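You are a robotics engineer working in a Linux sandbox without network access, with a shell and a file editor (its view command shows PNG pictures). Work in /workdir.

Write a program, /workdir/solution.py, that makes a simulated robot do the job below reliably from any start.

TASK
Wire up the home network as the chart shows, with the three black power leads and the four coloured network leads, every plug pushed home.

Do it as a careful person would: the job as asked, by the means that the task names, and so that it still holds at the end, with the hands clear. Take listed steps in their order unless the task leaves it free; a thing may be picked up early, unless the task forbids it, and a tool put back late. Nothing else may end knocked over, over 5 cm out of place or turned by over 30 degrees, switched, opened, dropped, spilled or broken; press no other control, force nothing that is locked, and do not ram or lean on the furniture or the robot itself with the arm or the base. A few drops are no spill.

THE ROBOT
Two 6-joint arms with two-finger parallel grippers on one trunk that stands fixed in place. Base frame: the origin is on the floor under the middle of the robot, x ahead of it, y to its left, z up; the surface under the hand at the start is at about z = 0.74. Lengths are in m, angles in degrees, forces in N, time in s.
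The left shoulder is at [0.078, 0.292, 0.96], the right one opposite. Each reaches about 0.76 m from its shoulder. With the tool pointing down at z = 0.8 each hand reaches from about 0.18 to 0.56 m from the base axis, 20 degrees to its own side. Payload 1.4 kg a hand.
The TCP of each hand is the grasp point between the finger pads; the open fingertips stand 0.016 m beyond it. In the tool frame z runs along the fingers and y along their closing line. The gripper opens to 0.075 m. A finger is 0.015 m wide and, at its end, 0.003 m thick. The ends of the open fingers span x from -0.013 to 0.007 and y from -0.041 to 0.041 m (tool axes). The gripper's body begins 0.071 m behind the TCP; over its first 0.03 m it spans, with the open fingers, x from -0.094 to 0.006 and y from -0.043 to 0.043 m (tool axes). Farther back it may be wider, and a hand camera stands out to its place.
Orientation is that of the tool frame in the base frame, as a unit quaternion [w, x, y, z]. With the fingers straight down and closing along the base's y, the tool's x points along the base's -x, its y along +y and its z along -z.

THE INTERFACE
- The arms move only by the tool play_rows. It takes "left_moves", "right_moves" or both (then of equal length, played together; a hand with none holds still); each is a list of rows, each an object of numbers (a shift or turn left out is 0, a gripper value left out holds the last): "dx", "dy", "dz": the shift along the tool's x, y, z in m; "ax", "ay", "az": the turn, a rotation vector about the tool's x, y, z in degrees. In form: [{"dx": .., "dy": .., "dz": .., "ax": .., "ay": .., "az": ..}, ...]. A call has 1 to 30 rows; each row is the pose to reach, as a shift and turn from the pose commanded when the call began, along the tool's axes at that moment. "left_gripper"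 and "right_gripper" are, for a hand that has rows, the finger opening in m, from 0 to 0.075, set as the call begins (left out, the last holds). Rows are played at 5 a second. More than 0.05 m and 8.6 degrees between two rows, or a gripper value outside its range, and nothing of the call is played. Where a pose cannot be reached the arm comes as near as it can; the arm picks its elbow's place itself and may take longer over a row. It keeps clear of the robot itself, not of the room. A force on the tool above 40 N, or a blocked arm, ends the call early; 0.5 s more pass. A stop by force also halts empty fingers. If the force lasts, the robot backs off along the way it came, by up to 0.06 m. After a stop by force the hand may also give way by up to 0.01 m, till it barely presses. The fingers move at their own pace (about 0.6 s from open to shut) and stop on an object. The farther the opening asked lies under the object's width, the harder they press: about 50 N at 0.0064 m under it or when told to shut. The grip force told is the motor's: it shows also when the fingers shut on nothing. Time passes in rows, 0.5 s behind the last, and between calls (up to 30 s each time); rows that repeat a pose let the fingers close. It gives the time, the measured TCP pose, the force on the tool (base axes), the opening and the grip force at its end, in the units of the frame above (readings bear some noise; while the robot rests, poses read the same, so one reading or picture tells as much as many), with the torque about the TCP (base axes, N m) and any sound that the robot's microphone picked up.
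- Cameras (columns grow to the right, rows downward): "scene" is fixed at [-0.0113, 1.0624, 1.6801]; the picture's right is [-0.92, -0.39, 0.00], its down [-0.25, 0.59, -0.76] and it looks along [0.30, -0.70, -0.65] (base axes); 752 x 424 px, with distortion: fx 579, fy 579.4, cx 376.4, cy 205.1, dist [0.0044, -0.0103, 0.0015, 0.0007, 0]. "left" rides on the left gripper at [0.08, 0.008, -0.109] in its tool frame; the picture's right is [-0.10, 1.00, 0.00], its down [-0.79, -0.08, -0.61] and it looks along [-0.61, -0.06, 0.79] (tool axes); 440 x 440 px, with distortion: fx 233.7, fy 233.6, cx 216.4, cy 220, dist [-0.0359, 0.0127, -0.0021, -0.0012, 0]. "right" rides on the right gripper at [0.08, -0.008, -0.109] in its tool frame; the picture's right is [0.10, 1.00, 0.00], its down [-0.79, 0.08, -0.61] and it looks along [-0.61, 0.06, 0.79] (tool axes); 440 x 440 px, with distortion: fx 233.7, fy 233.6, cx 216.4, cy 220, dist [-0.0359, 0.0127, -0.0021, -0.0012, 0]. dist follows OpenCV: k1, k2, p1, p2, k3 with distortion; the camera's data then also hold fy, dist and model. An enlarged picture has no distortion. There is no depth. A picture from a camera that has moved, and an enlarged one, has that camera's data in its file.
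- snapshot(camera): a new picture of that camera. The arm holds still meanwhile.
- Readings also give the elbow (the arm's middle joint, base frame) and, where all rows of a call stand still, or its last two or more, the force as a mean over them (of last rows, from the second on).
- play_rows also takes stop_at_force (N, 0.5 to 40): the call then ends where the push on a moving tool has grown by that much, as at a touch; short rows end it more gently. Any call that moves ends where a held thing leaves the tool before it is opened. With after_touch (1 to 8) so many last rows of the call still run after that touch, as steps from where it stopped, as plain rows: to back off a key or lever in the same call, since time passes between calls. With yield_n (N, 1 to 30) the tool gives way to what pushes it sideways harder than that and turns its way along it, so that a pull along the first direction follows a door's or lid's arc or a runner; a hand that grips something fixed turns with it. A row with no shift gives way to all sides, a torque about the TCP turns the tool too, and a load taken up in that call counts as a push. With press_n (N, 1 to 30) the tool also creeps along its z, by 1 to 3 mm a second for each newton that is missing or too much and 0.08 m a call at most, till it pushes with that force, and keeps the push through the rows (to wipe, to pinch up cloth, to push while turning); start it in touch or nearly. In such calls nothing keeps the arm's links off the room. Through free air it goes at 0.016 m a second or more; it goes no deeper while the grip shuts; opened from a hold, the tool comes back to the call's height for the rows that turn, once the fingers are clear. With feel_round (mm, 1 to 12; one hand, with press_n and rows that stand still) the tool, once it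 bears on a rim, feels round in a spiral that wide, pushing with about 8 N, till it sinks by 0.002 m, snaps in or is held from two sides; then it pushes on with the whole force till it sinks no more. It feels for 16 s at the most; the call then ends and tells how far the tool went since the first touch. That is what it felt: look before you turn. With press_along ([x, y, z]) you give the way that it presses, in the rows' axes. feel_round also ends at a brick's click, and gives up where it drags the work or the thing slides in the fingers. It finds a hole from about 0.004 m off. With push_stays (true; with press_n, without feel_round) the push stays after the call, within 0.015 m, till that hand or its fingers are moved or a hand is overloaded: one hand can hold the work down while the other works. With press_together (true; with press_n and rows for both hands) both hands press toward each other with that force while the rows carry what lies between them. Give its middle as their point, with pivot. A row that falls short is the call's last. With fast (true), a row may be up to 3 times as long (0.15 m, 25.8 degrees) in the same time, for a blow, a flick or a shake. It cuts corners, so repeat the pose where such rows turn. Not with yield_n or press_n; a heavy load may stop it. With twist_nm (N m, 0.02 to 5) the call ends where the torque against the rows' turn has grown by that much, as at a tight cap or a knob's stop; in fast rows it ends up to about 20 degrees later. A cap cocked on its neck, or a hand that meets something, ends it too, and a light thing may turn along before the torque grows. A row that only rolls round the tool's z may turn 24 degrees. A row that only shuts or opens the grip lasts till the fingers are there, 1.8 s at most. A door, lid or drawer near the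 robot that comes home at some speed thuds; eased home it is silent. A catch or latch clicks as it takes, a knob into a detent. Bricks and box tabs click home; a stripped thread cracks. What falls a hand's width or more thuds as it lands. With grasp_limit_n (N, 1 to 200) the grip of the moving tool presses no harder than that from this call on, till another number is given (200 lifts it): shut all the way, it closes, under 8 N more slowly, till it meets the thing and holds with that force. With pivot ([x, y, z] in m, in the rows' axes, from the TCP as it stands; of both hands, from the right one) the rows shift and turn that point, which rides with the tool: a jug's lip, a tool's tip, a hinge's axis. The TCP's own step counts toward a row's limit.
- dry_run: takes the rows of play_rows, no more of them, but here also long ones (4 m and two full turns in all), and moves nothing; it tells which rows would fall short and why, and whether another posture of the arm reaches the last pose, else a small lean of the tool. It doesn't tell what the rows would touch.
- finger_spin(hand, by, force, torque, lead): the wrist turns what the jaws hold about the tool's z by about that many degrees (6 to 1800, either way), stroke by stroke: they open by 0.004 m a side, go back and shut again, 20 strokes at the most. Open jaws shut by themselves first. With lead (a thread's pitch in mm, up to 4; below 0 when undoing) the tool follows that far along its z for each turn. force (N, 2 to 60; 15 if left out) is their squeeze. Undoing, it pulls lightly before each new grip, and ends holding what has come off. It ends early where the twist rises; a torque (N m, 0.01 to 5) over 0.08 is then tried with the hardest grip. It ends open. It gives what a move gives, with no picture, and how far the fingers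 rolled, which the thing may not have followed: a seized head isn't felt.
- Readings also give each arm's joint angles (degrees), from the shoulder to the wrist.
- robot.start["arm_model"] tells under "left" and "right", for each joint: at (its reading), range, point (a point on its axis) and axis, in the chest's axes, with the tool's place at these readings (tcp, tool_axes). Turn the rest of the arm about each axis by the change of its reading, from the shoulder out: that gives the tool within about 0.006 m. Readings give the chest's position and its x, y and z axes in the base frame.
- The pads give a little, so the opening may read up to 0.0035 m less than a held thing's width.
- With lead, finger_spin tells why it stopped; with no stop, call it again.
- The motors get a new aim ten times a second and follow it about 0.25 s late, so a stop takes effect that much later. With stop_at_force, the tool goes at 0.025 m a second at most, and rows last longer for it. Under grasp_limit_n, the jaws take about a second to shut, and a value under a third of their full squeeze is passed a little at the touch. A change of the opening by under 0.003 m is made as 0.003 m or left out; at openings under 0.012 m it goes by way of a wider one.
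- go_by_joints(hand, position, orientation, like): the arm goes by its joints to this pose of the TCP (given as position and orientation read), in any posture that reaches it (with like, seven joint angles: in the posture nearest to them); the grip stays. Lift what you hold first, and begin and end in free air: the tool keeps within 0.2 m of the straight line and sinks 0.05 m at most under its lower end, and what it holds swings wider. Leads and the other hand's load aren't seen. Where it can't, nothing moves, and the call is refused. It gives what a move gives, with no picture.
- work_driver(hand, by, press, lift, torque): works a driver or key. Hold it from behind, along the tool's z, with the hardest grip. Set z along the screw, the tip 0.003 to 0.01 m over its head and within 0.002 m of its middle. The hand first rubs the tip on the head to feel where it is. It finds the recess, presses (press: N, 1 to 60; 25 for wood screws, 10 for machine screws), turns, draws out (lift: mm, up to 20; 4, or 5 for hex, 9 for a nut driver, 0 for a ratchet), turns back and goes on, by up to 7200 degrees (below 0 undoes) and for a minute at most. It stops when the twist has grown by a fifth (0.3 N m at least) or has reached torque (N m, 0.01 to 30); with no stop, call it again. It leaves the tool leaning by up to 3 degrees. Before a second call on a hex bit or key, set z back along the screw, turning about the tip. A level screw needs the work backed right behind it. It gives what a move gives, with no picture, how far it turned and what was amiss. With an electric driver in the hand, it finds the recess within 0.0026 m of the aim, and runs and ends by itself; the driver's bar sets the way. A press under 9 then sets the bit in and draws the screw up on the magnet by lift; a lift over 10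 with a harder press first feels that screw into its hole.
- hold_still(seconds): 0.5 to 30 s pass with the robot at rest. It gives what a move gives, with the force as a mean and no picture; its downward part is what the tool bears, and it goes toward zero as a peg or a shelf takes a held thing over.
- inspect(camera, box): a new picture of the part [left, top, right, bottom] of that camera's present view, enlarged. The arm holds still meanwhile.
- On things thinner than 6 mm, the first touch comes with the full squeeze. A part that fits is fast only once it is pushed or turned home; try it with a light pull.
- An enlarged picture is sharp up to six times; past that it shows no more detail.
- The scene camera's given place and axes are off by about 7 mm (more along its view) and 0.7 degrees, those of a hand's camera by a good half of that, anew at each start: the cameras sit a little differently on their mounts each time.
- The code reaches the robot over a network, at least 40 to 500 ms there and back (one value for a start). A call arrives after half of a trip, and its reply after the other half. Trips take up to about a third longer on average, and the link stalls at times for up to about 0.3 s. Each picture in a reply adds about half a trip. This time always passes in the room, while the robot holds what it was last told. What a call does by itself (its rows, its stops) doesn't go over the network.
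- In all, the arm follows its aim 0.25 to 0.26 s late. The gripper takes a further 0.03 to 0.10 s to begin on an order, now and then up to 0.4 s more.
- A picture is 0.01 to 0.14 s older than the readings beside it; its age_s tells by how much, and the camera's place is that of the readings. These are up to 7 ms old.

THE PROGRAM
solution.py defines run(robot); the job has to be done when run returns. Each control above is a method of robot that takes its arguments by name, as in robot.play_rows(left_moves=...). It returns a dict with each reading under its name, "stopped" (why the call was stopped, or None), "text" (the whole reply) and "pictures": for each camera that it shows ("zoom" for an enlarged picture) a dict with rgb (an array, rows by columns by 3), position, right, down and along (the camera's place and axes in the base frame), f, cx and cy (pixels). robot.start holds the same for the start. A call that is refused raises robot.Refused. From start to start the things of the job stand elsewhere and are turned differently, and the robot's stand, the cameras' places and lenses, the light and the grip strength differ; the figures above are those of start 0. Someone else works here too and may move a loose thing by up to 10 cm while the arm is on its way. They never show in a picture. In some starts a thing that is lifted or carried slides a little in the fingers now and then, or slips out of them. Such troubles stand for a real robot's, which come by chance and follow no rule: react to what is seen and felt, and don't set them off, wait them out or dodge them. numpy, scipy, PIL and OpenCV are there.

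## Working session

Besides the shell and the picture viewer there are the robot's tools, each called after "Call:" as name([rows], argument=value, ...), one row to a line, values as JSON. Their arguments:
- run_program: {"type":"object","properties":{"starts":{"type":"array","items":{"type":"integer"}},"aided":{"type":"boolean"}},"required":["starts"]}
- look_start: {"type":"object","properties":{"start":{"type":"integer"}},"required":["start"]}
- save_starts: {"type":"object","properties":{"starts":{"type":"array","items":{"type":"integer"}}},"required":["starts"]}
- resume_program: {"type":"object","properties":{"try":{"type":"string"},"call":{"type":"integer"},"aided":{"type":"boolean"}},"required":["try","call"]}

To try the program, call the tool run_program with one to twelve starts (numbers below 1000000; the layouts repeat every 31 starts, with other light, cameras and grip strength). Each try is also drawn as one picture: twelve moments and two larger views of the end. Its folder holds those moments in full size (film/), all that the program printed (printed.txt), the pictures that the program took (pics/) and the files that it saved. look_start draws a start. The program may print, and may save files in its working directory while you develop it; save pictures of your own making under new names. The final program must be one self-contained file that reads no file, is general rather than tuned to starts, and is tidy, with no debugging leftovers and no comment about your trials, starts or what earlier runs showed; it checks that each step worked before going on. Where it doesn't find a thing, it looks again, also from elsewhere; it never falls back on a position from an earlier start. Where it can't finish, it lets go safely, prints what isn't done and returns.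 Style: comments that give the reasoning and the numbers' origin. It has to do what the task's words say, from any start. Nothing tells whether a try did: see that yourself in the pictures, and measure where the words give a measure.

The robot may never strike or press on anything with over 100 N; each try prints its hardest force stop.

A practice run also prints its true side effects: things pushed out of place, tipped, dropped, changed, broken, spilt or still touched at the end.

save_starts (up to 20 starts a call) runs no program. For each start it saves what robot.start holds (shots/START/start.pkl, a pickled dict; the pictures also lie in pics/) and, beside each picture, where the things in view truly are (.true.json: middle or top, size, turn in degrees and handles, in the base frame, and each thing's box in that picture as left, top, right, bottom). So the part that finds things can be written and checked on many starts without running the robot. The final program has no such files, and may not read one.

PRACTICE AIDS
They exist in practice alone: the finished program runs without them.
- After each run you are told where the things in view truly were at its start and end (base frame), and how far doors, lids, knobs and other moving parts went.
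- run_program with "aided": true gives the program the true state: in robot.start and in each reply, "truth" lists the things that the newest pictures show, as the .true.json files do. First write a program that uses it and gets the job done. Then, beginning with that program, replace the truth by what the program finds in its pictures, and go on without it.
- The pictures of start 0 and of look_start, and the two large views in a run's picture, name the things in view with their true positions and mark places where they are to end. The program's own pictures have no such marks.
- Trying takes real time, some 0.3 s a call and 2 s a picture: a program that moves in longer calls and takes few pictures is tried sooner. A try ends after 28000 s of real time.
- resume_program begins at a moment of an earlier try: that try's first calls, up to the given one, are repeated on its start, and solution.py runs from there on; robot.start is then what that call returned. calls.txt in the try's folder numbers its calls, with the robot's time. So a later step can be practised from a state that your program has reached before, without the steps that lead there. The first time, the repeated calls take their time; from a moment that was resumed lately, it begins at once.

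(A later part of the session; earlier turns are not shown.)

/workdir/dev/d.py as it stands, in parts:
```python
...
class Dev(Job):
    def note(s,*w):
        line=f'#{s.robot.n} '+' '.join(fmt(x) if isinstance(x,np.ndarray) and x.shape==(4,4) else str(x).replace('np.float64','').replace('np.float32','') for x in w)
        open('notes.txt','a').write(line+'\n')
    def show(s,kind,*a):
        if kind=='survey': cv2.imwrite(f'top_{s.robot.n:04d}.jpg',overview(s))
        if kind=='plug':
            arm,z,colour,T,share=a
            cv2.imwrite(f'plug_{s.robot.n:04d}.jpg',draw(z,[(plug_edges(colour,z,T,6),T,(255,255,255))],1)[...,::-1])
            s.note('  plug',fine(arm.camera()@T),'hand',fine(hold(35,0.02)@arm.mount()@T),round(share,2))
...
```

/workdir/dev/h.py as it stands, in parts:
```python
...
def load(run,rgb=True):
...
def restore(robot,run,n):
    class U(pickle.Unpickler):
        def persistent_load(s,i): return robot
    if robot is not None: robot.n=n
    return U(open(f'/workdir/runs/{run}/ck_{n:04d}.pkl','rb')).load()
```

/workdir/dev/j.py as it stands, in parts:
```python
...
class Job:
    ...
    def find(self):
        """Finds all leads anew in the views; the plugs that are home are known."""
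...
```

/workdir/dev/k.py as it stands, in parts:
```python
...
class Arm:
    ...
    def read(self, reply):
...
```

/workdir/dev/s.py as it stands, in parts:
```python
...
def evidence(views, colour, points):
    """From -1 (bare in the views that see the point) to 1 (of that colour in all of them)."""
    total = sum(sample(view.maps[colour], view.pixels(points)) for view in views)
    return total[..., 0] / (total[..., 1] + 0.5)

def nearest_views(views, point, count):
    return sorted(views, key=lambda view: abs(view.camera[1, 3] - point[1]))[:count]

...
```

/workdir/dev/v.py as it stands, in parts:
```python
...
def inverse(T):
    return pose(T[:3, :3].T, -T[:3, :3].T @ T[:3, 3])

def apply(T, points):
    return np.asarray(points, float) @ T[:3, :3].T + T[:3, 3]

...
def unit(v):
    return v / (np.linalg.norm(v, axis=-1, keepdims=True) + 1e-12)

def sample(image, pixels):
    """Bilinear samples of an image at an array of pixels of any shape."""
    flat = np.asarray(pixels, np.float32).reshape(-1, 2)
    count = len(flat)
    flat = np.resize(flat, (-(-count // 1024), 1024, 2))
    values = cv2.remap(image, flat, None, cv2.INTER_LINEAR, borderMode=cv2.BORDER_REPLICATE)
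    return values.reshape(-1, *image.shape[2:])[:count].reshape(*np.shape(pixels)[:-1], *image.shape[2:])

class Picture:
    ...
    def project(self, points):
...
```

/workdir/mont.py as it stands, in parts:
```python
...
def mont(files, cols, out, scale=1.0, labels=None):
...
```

```bash
cd /workdir; cat runs/016_start1/notes.txt | cut -c1-170; cat mont.py; python -c "
import glob,cv2; from mont import mont
f=sorted(glob.glob('runs/016_start1/top_*.jpg')); mont([cv2.imread(x) for x in f],2,'tmp/a.png',1,[x[-8:] for x in f])"
```

```text
#24 calibrated 111111111 [0.5  0.08 0.74 0.01]
#47 calibrated 111111111 [0.5  0.08 0.73 0.02]
#73 find green [(1.19)] 0.76
#73 PLAN black backup 5V left 0.0 (-56,-69,6|-24,1) other (-78,-120,6|-24,0)
#77   plug [-56.  -68.7   6.3][-22.8  -0.8   0.1] hand [ -0.2   4.6 -88. ][ 1.8 -1.5  0.4] 0.93
#80   plug [-56.  -68.6   6.5][-22.8  -1.1  -0. ] hand [ -0.2  -0.3 -34.8][ 0.3 -0.2 -0.1] 0.92
#80 grasp 0.0 0.028 0.0 0.0
#84 shut 0.0109 [ 0.7 -0.6  0.4] [-1.1  1.   0.8]
#86   plug [-64.3 -67.7  34.5][-22.4  -1.1  -0.3] hand [ 0.   0.1 -0.2][ 0.3 -0.2 -0.1] 1.0
#88   plug [-57.1 -40.7  51.4][ 0.  -0.1  0.2] hand [ 0.1  0.1 -0. ][ 0.2 -0.1 -0.2] 0.95
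#101 push backup 5V HOME 24 [-3.0, 2.2, 1.0] [7.0, 2.7, 2.6] [-20.5   2.6  -0.6]
#110 find green [(1.19)] 0.77
#110 PLAN black switch 5V right 0.0 (-78,-118,6|-28,0) other (0,-41,45|0,-0)
#114   plug [ -76.3 -118.8    6.4][-27.2  -1.3   0.2] hand [  4.9  -0.3 -90.5][-0.2 -1.3  0.3] 0.97
#117   plug [ -76.1 -118.5    6.8][-27.4  -1.1   0.1] hand [ -0.5   3.  -35.2][ 0.4 -0.3 -0. ] 0.83
#117 grasp 0.0 0.028 0.0 0.0
#122 shut 0.0109 [ 0.2 -0.2 -0.1] [0.  0.7 2.3]
#124   plug [ -86.6 -116.2   33.9][-26.9  -1.5   0.2] hand [-0.1  0.  -0.1][ 0.2 -0.1  0. ] 0.53
#126   plug [ -53.3 -102.2   54.3][-0.5  2.2 -0.3] hand [ 0.1 -0.2  1.5][0.2 1.9 0. ] 0.48
#143 push switch 5V HOME 20 [-3.2, -1.3, 0.7] [6.0, -2.1, 1.7] [-16.9  -1.6  -2.7]
#155 find green [(1.19)] 0.77
#155 PLAN blue switch 2 right 0.0 (-152,-186,6|34,-2) other (-122,-230,7|36,-2)
#159   plug [-149.2 -183.1    6.9][35.4 -0.4  0.3] hand [ 13.2  -4.2 -90.3][ 0.5  2.5 -0.5] 0.96
#162   plug [-149.7 -182.3    7.3][35.4 -0.6  0.3] hand [  0.8  -1.5 -38.5][ 0.6 -0.6  0. ] 0.97
#162 grasp 0.0 0.028 0.0 0.0
#166 shut 0.0128 [0.4 1.2 0.1] [-3.8 -2.8 10.7]
#168   plug [-158.8 -182.8   35.7][35.4 -0.   0.4] hand [-0.7  0.1 -0.2][-0.5  0.1  0.3] 0.84
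#170   plug [ -56.  -173.7   49.8][-0.  -0.7 -0.2] hand [-0.8  0.1 -0.3][-0.3  0.1  0.4] 0.92
#183 push switch 2 HOME 20 [-0.8, -0.8, 0.1] [7.7, -1.0, 1.4] [-19.1  -2.2  -3.8]
#196 find green [(1.19)] 0.81
#196 PLAN blue wall LOFT right 0.0 (-71,-265,6|-39,-3) other (0,-174,45|0,-0)
#199   plug [ -69.  -265.3    6.2][-41.1  -0.2   3. ] hand [  3.8  -3.3 -90.4][-2.5  3.2  2.8] 0.95
#202   plug [ -69.1 -265.5    6.7][-40.9  -0.5   3.3] hand [ -0.8   1.4 -34.3][0.6 0.  3.4] 0.95
#202 grasp 0.0 0.028 0.0 0.0
#209 shut 0.0131 [ 0.9 -0.2 -0.6] [0.2 0.8 1.8]
#211   plug [ -75.  -264.5   35.6][-40.3   0.4   0.7] hand [-0.2  0.1  1.6][0.4 0.8 0.3] 0.9
#213   plug [ -60.3 -311.9   50.5][-1.2 -0.4  0.5] hand [-0.3  0.1  1.5][0.3 0.7 0.5] 0.94
#224 push wall LOFT HOME 20 [-3.6, 0.1, 1.2] [4.3, -1.0, 2.4] [-18.   0.   1.]
#237 find green [(1.2)] 0.8
#237 PLAN green wall STUDY right 0.0 (-43,-377,6|12,0) other (-55,-323,6|13,-0)
#240   plug [ -41.6 -375.6    6. ][11.9 -1.1  0.8] hand [ -0.    3.9 -89.7][ 1.1 -1.2  0.8] 0.98
#243   plug [ -41.4 -375.8    6. ][12.  -0.8  0.7] hand [  0.5  -1.4 -33. ][-0.1  0.1  0.4] 0.96
#243 grasp 0.0 0.028 0.0 0.0
#249 shut 0.0128 [ 1.2 -0.2  0.9] [-0.7 -0.4  0.5]
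#251   plug [ -49.6 -375.8   36.4][11.8 -0.5 -0.1] hand [-0.2  0.1 -0.8][-0.  -0.   0.1] 0.95
#253   plug [ -57.6 -270.    47.2][ 0.8 -0.4 -0.2] hand [-0.2  0.2 -0.8][0.1 0.  0.2] 0.92
#267 push wall STUDY HOME 24 [-1.8, -0.4, 0.6] [7.3, -0.2, 3.4] [-13.8  -0.9 -10.3]
#278 PLAN green switch 3 right 1.96 (-53,-333,7|-73,2) other (0,-271,45|0,-0)
#281   plug [ -50.2 -332.4    4.9][-68.2  -8.    2.8] hand [ 16.1   0.2 -86.2][ 4.  -1.8  2. ] 0.72
#284   plug [ -51.7 -332.8    5.7][-68.   -7.5   2.8] hand [  4.8  -1.  -37. ][1.  0.3 2.7] 0.65
#284 grasp 1.07 0.022 0.022 0.296
#295 shut 0.0029 [-4.6 14.1 -3. ] [ 0.3 -4.5  6.7]
#295 TROUBLE the fingers didn't shut on the plug's sides
#305 PLAN green switch 3 right 0.56 (-72,-335,6|-76,-3) other (0,-271,45|0,-0)
#308   plug [ -71.8 -337.3    6.1][-80.3  -0.1  -0.1] hand [  8.1  -2.3 -90.2][-4.1  3.1 -0.4] 0.94
#311   plug [ -72.5 -337.8    5.3][-80.1   0.1  -0.4] hand [  0.2   1.2 -35.9][0.1 0.5 0.1] 0.96
#311 grasp 0.57 0.028 0.022 0.176
#316 shut 0.0128 [0.5 0.2 0.3] [-0.4 -0.7  1.9]
#318   plug [ -82.3 -338.    33.5][-80.3   2.2  -0.2] hand [0.7 0.1 0.3][-0.1  1.9  0.1] 0.8
#320   plug [ -55.5 -214.4   53.8][-0.6  0.7 -0.1] hand [0.5 0.1 0.3][-0.   2.2  0.3] 0.95
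#332 push switch 3 HOME 20 [-1.5, -0.2, -0.1] [6.3, -0.2, 1.8] [-9.9 -1.7 -6.6]
#343 PLAN black router 12V left 0.0 (-82,203,6|-4,0) other (-88,150,7|-10,0)
#347   plug [-80.3 202.5   6.7][-3.5 -0.3 -0. ] hand [  3.3  -0.4 -85.5][ 1.3 -0.1  0.4] 0.82
#350   plug [-80.3 202.5   6.9][-3.4 -0.7 -0. ] hand [ -0.2  -1.9 -36. ][-0.1 -0.1 -0.2] 0.85
#350 grasp 0.0 0.028 0.0 0.0
#354 shut 0.0109 [-0.9  0.4 -0.6] [-0.7 -0.8  0.4]
#356   plug [-89.4 204.2  36.3][-2.9  0.6 -0.1] hand [1.3 0.1 1.1][-0.1  1.1 -0.2] 0.97
#358   plug [-59.  209.2  49.4][-0.5 -0.1  0. ] hand [ 1.3 -0.1  1.2][-0.1  1.4 -0.3] 0.42
#372 push router 12V HOME 20 [-2.0, -0.8, 0.7] [6.3, 0.1, 2.4] [-17.8   0.1   2. ]
#385 PLAN black backup 12V left 0.12 (-87,146,6|-27,-1) other (0,212,45|0,-0)
#388   plug [-85.6 145.    6.5][-27.8  -1.2  -0.3] hand [  4.7   1.1 -91. ][-1.4 -0.3 -0.7] 0.98
#391   plug [-85.8 144.8   6.9][-27.9  -1.1  -0.3] hand [ -0.9  -3.2 -33. ][ 0.   0.1 -0.5] 0.85
#391 grasp 0.11 0.028 0.0 0.0
#397 shut 0.0109 [ 0.8 -3.3  0.1] [-1.4  1.8  5.5]
#399   plug [-93.3 143.6  35.2][-27.6  -0.7  -0.2] hand [-0.1  0.1 -0. ][ 0.3  0.2 -0.1] 0.87
#401   plug [-58.4  -3.5  50.5][0.1 0.5 0.5] hand [-0.2  0.   0.2][ 0.3  1.  -0.2] 0.84
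#416 push backup 12V HOME 24 [-2.4, 2.1, 0.6] [7.6, 2.6, 3.1] [-14.1   0.2  -7.9]
#431 PLAN red modem LAN left 0.0 (-102,350,6|27,0) other (-73,305,6|28,1)
#434   plug [-100.7  352.5    6.5][30.7 -1.   0.3] hand [  4.3   3.7 -90. ][ 4.4 -0.9  0.7] 0.96
#437   plug [-100.8  353.     6.4][30.8 -0.8  0.4] hand [ -2.8  -0.2 -37.8][ 0.2 -0.   0.3] 0.97
#437 grasp 0.0 0.028 0.0 0.0
#441 shut 0.0131 [1.1 0.6 0.6] [-1.1 -1.1  1.7]
#443   plug [-107.2  351.5   35.2][31.2 -0.3  0.4] hand [ 0.2 -0.1  0.3][-0.2  0.1  0.4] 0.93
#445   plug [-59.9 314.6  52.3][0.6 1.2 0.1] hand [ 0.3 -0.1  0.6][0.  1.7 0.5] 0.9
#460 push modem LAN HOME 32 [-3.4, -0.9, 0.9] [11.3, -1.5, 4.7] [-18.   -0.9 -16.3]
#460 Traceback (most recent call last):
  File "/workdir/dev/d.py", line 42, in run
    if not job.step(): break
           ~~~~~~~~^^
  File "/workdir/dev/j.py", line 257, in step
    self.insert(arm, lead.colour, held, spread, port)
    ~~~~~~~~~~~^^^^^^^^^^^^^^^^^^^^^^^^^^^^^^^^^^^^^^
  File "/workdir/dev/j.py", line 232, in insert
    arm.play([inverse(command) @ arm.loaded(at(x, dy, dz), held[:3, 3], share * force) for x, share in ease])
    ~~~~~~~~^^^^^^^^^^^^^^^^^^^^^^^^^^^^^^^^^^^^^^^^^^^^^^^^^^^^^^^^^^^^^^^^^^^^^^^^^^^^^^^^^^^^^^^^^^^^^^^^^
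  File "/workdir/dev/k.py", line 145, in play
    reply = self.ask(self.robot.play_rows, **{self.side + "_moves": rows}, **options)
  File "/workdir/dev/k.py", line 151, in ask
    reply = control(**arguments)
  File "/workdir/dev/h.py", line 25, in call
    try: r=getattr(s._r,name)(**kw)
           ~~~~~~~~~~~~~~~~~~^^^^^^
           ~~~~~~~~~~~~^^
Refused: row 1 steps farther than a row can; nothing moved

#467 END 8 498 78
import sys, cv2, numpy as np
def mont(files, cols, out, scale=1.0, labels=None):
    ims=[cv2.imread(f) if isinstance(f,str) else f for f in files]
    ims=[cv2.resize(i,None,fx=scale,fy=scale,interpolation=cv2.INTER_AREA if scale<1 else cv2.INTER_CUBIC) for i in ims]
    h=max(i.shape[0] for i in ims); w=max(i.shape[1] for i in ims)
    rows=(len(ims)+cols-1)//cols
    M=np.zeros((rows*h,cols*w,3),np.uint8)
    for k,i in enumerate(ims):
        r,c=divmod(k,cols); M[r*h:r*h+i.shape[0],c*w:c*w+i.shape[1]]=i
        lab=labels[k] if labels else (files[k][-24:] if isinstance(files[k],str) else str(k))
        cv2.putText(M,str(lab),(c*w+3,r*h+13),0,0.42,(0,255,255),1)
    cv2.imwrite(out,M)
if __name__=='__main__':
    mont(sys.argv[4:],int(sys.argv[1]),sys.argv[3],float(sys.argv[2]))
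```

View /workdir/tmp/a.png

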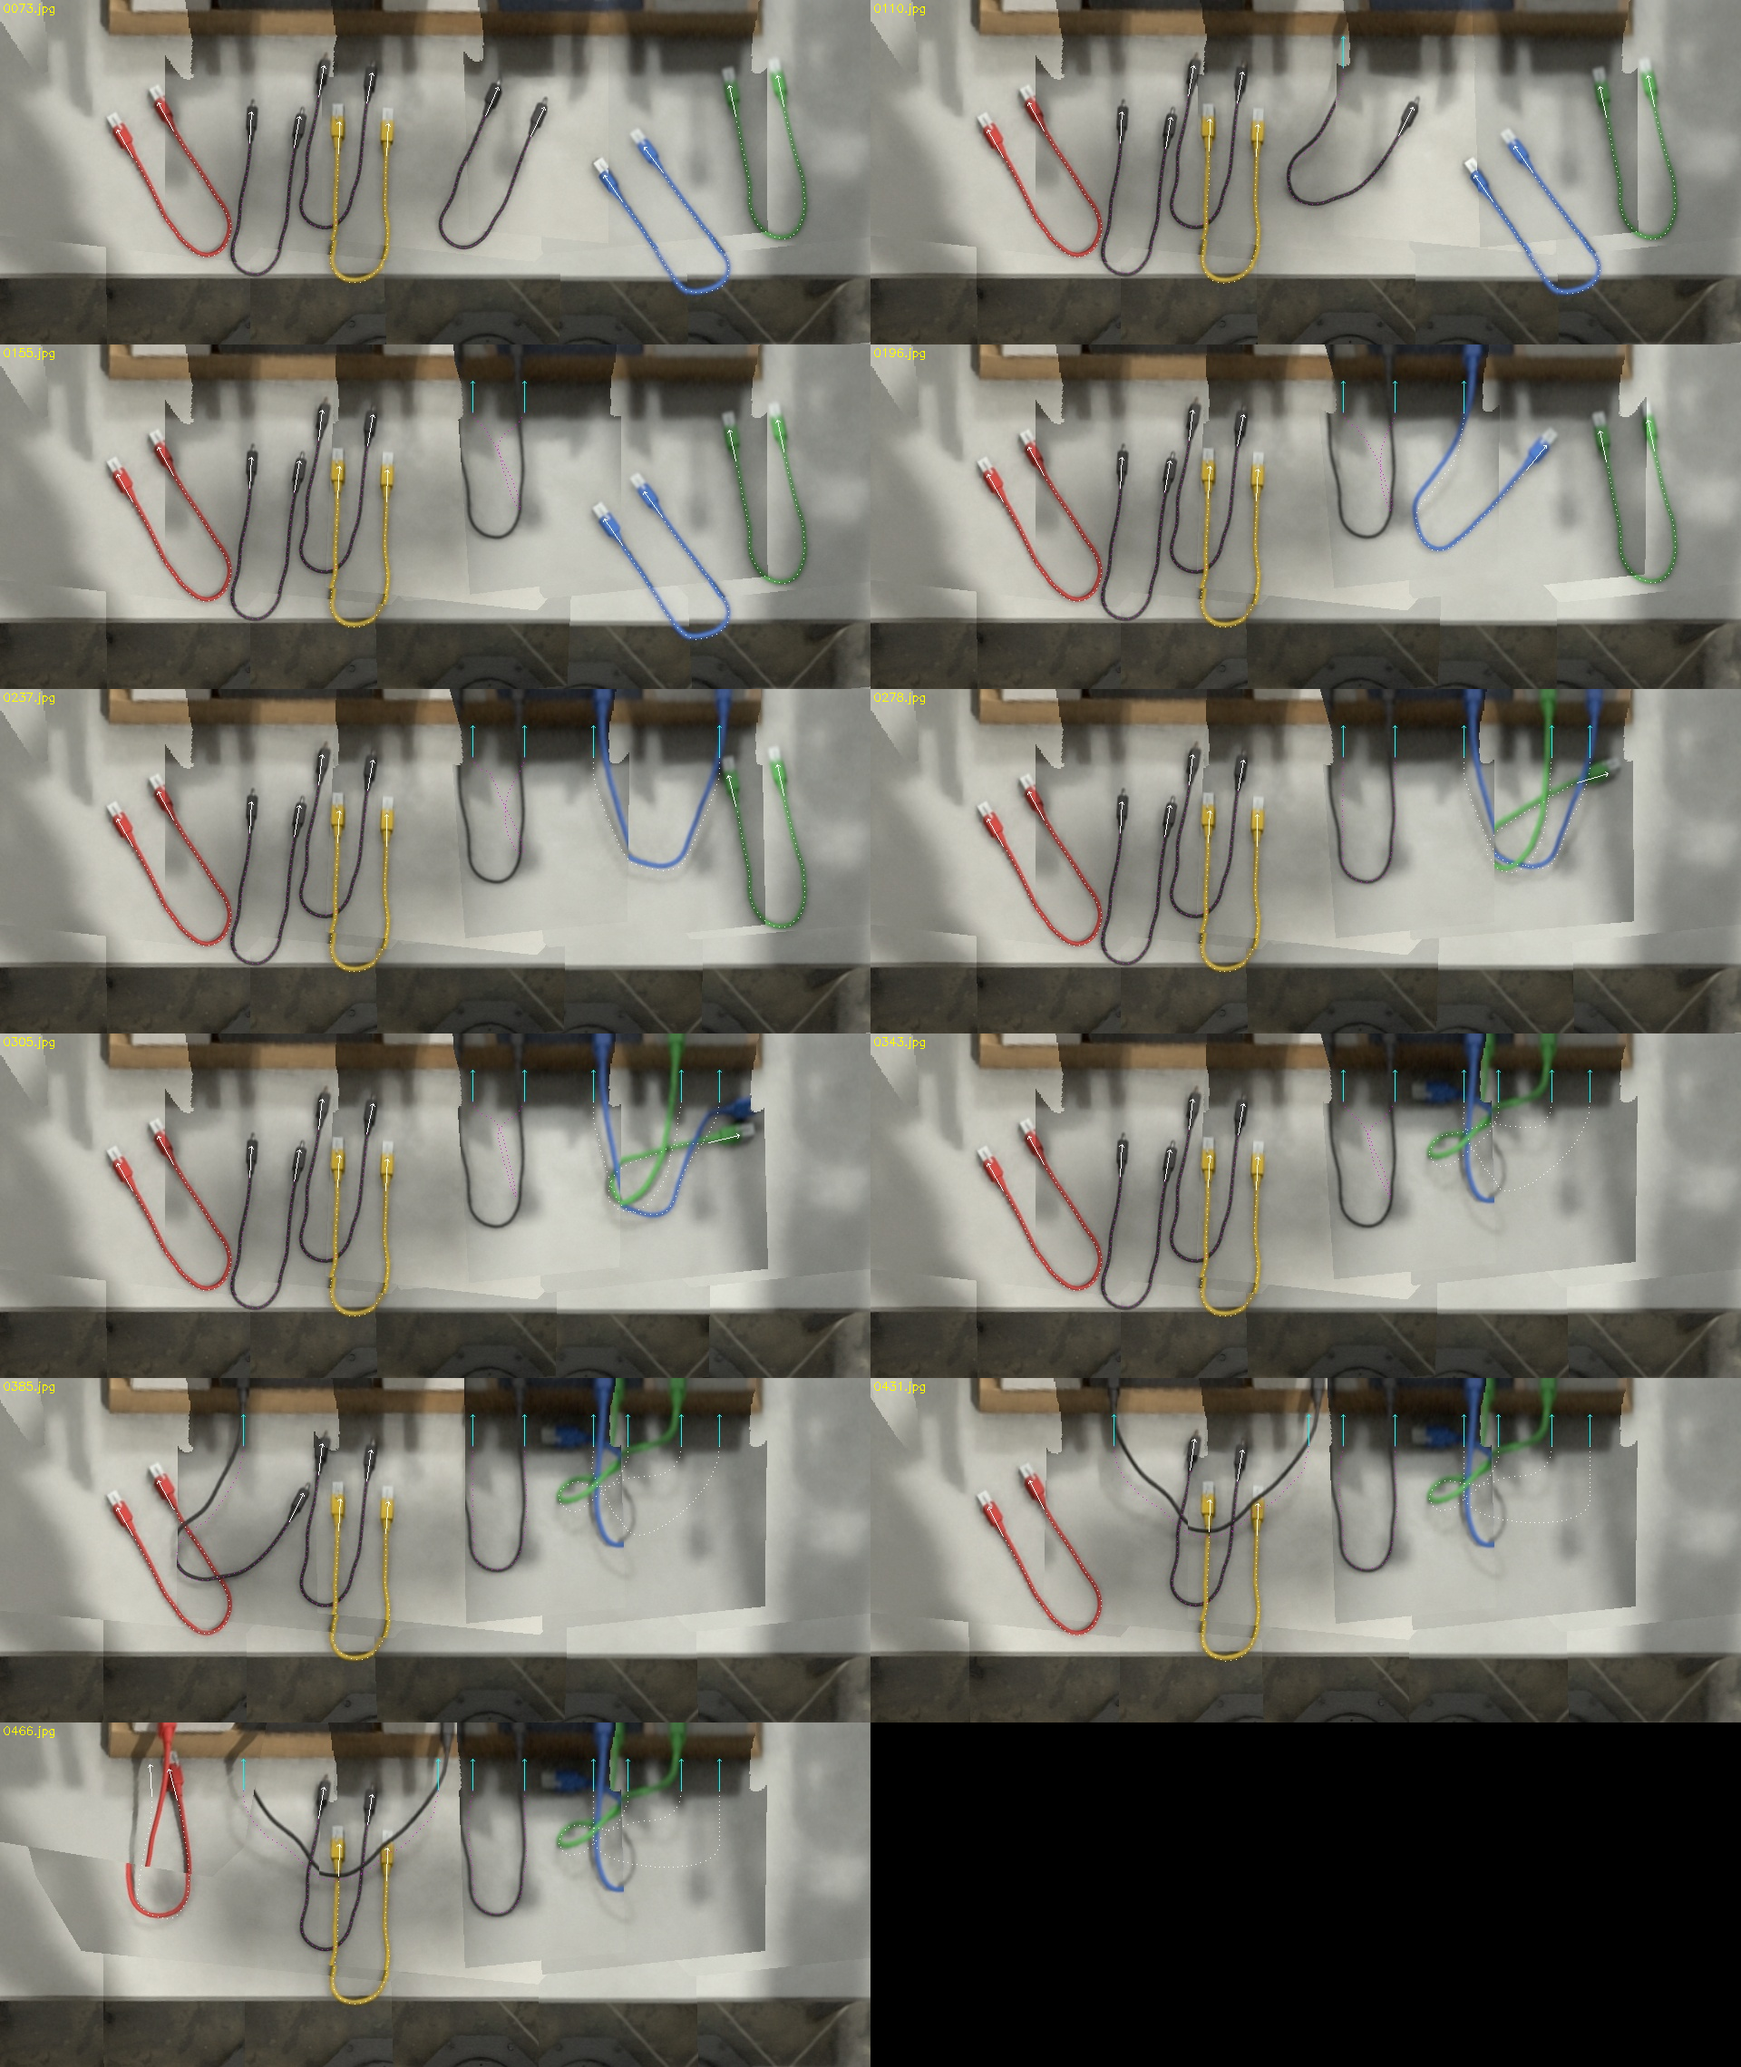

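```bash
cd /workdir; cat > dev/t16.py <<'EOF'
import sys,glob,time; sys.path[:0]=['/workdir/dev','/workdir']
from d import *; from h import load; from mont import mont
L=load('runs/016_start1',False)
for i,(n,kw,r) in enumerate(L):
    if r.get('heard') and r['heard']!='snap': print(i,n,r['heard'],r.get('right_force'))
job=restore(None,'016_start1',155); job.find(); print(sorted(job.views))
views=list(job.views.values())
for l in job.leads:
    if all(l.ports): print(np.round(l.course[::6]*1e3).astype(int).T); print(evidence(views,'black',l.course[::6]))
    elif l.colour!='black':
        out=[]
        for T in l.plugs:
            v=nearest_views(views,T[:3,3],1)[0]; p=v.picture; lg=sample(p.log,p.project(apply(inverse(p.camera),apply(T,[PLUG_MIDDLE])))).ravel(); tb=np.median(p.log[150:250,100:340].reshape(-1,3),0); ch=lg-tb; out.append(ch-ch.mean())
        print(l.colour,out,unit(HUES[l.colour]-HUES[l.colour].mean()),unit(out[0]))
job=restore(None,'016_start1',278); job.find()
for l in job.leads:
    if all(l.ports): print(np.round(l.course[::6]*1e3).astype(int).T)
job=restore(None,'016_start1',431); job.find()
for l in job.leads:
    if all(l.ports) and 'router 12V' in l.ports: print(np.round(l.course[::6]*1e3).astype(int).T)
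ims=[]
for v in nearest_views(views,np.array([0,-0.07,0]),3):
    m=v.maps['black']; ims+=[v.picture.rgb[...,::-1].copy(),cv2.cvtColor(np.uint8(127+127*m[...,0]),cv2.COLOR_GRAY2BGR)]
ims+=[cv2.imread(f'runs/016_start1/plug_{n:04d}.jpg') for n in (281,284,124,126,358,445)]
mont(ims,4,'tmp/a.png',1)
EOF
python dev/t16.py
```

```text
288 play_rows pop [-3.4, 4.2, 11.3]Traceback (most recent call last):
  File "/workdir/dev/t16.py", line 6, in <module>
    job=restore(None,'016_start1',155); job.find(); print(sorted(job.views))
                                        ~~~~~~~~^^
  File "/workdir/dev/j.py", line 100, in find
    if len(found) < count or colour == "black" and margin < 0.15 or min(f[0] for f in found) < 1.2: self.note("find", colour, [round(f[0], 2) for f in found], round(margin, 2))  #DEV
                                                                                                    ~~~~~~~~~^^^^^^^^^^^^^^^^^^^^^^^^^^^^^^^^^^^^^^^^^^^^^^^^^^^^^^^^^^^^^^^^^^^
  File "/workdir/dev/d.py", line 25, in note
    line=f'#{s.robot.n} '+' '.join(fmt(x) if isinstance(x,np.ndarray) and x.shape==(4,4) else str(x).replace('np.float64','').replace('np.float32','') for x in w)
             ^^^^^^^^^
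AttributeError: 'NoneType' object has no attribute 'n'
```

View /workdir/tmp/a.png

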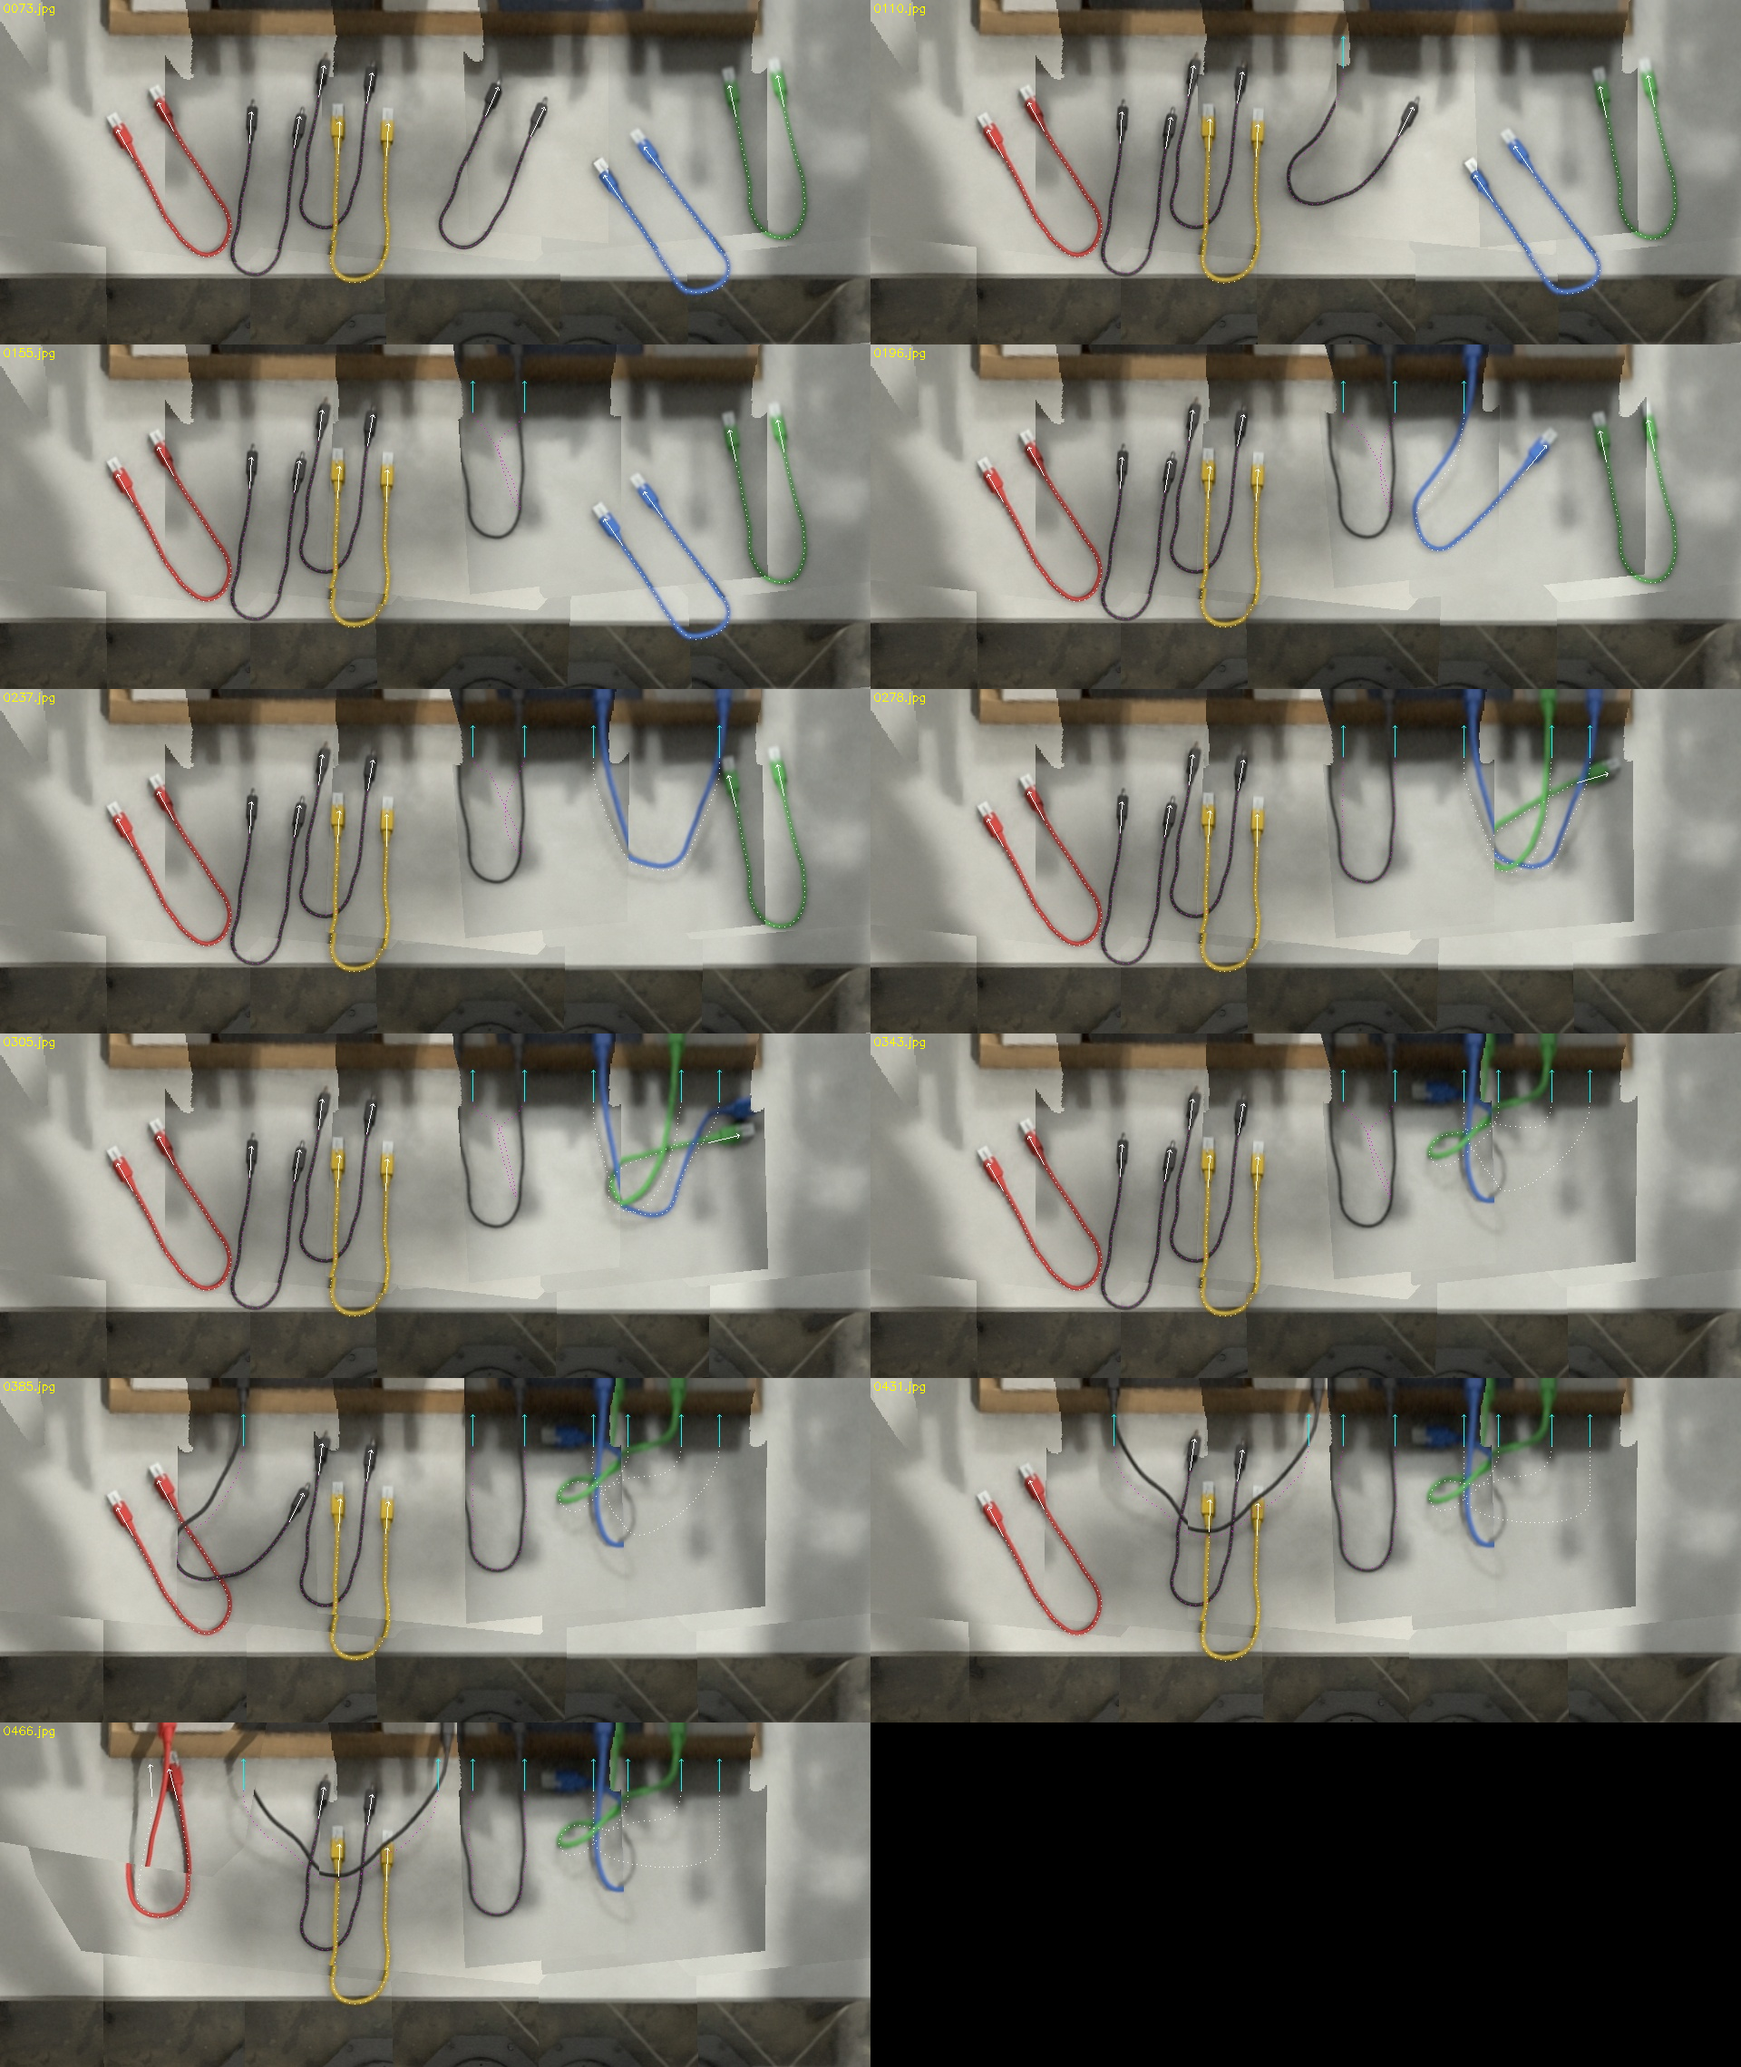

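```bash
cd /workdir; python - <<'EOF'
d=open('dev/d.py').read()
d=d.replace("line=f'#{s.robot.n} '+","line=f'#{getattr(s.robot,\"n\",0)} '+").replace("open('notes.txt','a').write(line+'\\n')","open('notes.txt','a').write(line+'\\n') if s.robot else print(line)").replace("    def show(s,kind,*a):\n","    def show(s,kind,*a):\n        if s.robot is None: return\n")
open('dev/d.py','w').write(d)
EOF
rm -f tmp/a.png; python dev/t16.py
```

```text
288 play_rows pop [-3.4, 4.2, 11.3]
#0 find green [(1.19)] 0.77
[0, 1, 2, 3, 4, 5, 6, 7, 8, 9, 10, 11]
red [array([ 0.75, -0.38, -0.37], dtype=float32), array([ 0.78, -0.38, -0.4 ], dtype=float32)] [ 0.82 -0.41 -0.41] [ 0.82 -0.41 -0.4 ]
yellow [array([ 0.5 ,  0.34, -0.84], dtype=float32), array([ 0.52,  0.34, -0.86], dtype=float32)] [ 0.41  0.41 -0.82] [ 0.48  0.33 -0.81]
green [array([-0.23,  0.41, -0.18], dtype=float32), array([-0.18,  0.4 , -0.22], dtype=float32)] [-0.49  0.81 -0.32] [-0.45  0.81 -0.36]
blue [array([-0.52, -0.06,  0.58], dtype=float32), array([-0.42, -0.08,  0.5 ], dtype=float32)] [-0.67 -0.07  0.74] [-0.67 -0.07  0.74]
[[ -35  -48  -60  -72  -84  -96 -108 -121 -133 -137 -125 -113 -100  -88  -75  -62  -52  -40]
 [ -41  -50  -59  -66  -72  -78  -84  -89  -92  -89  -83  -79  -75  -72  -69  -73  -84  -95]
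 [  45   52   61   73   85   96  108  120  133  137  125  113  100   88   75   64   54   47]]
[ 0.   -0.03  0.67  0.62  0.67  0.62  0.66  0.62  0.6   0.66  0.61  0.66  0.67  0.67  0.67  0.62  0.08  0.  ]
[[ -35  -53  -70  -88 -105 -121 -136 -148 -153 -156 -155 -142 -125 -108  -92  -76  -59  -41]
 [-174 -174 -179 -184 -191 -198 -206 -217 -233 -250 -267 -277 -284 -290 -298 -305 -311 -313]
 [  45   40   37   35   32   25   18   11    4    5   14   20   23   27   31   36   42   45]]
[[ -35  -53  -71  -88 -106 -123 -140 -158 -170 -171 -162 -145 -129 -111  -94  -77  -59  -41]
 [ -41  -41  -41  -40  -40  -40  -40  -43  -55  -73  -88  -93  -96  -98  -98  -97  -98  -98]
 [  45   43   38   32   25   18   13    8    4    2    7   12   19   23   30   36   42   46]]
[[ -35  -53  -69  -82  -94 -104 -116 -128 -134 -134 -128 -116 -105  -97  -85  -73  -59  -41]
 [ 212  209  201  189  176  160  147  134  117   99   82   68   54   38   25   13    2   -2]
 [  45   41   38   34   31   27   23   18   16   14   14   18   22   26   31   36   42   45]]
```

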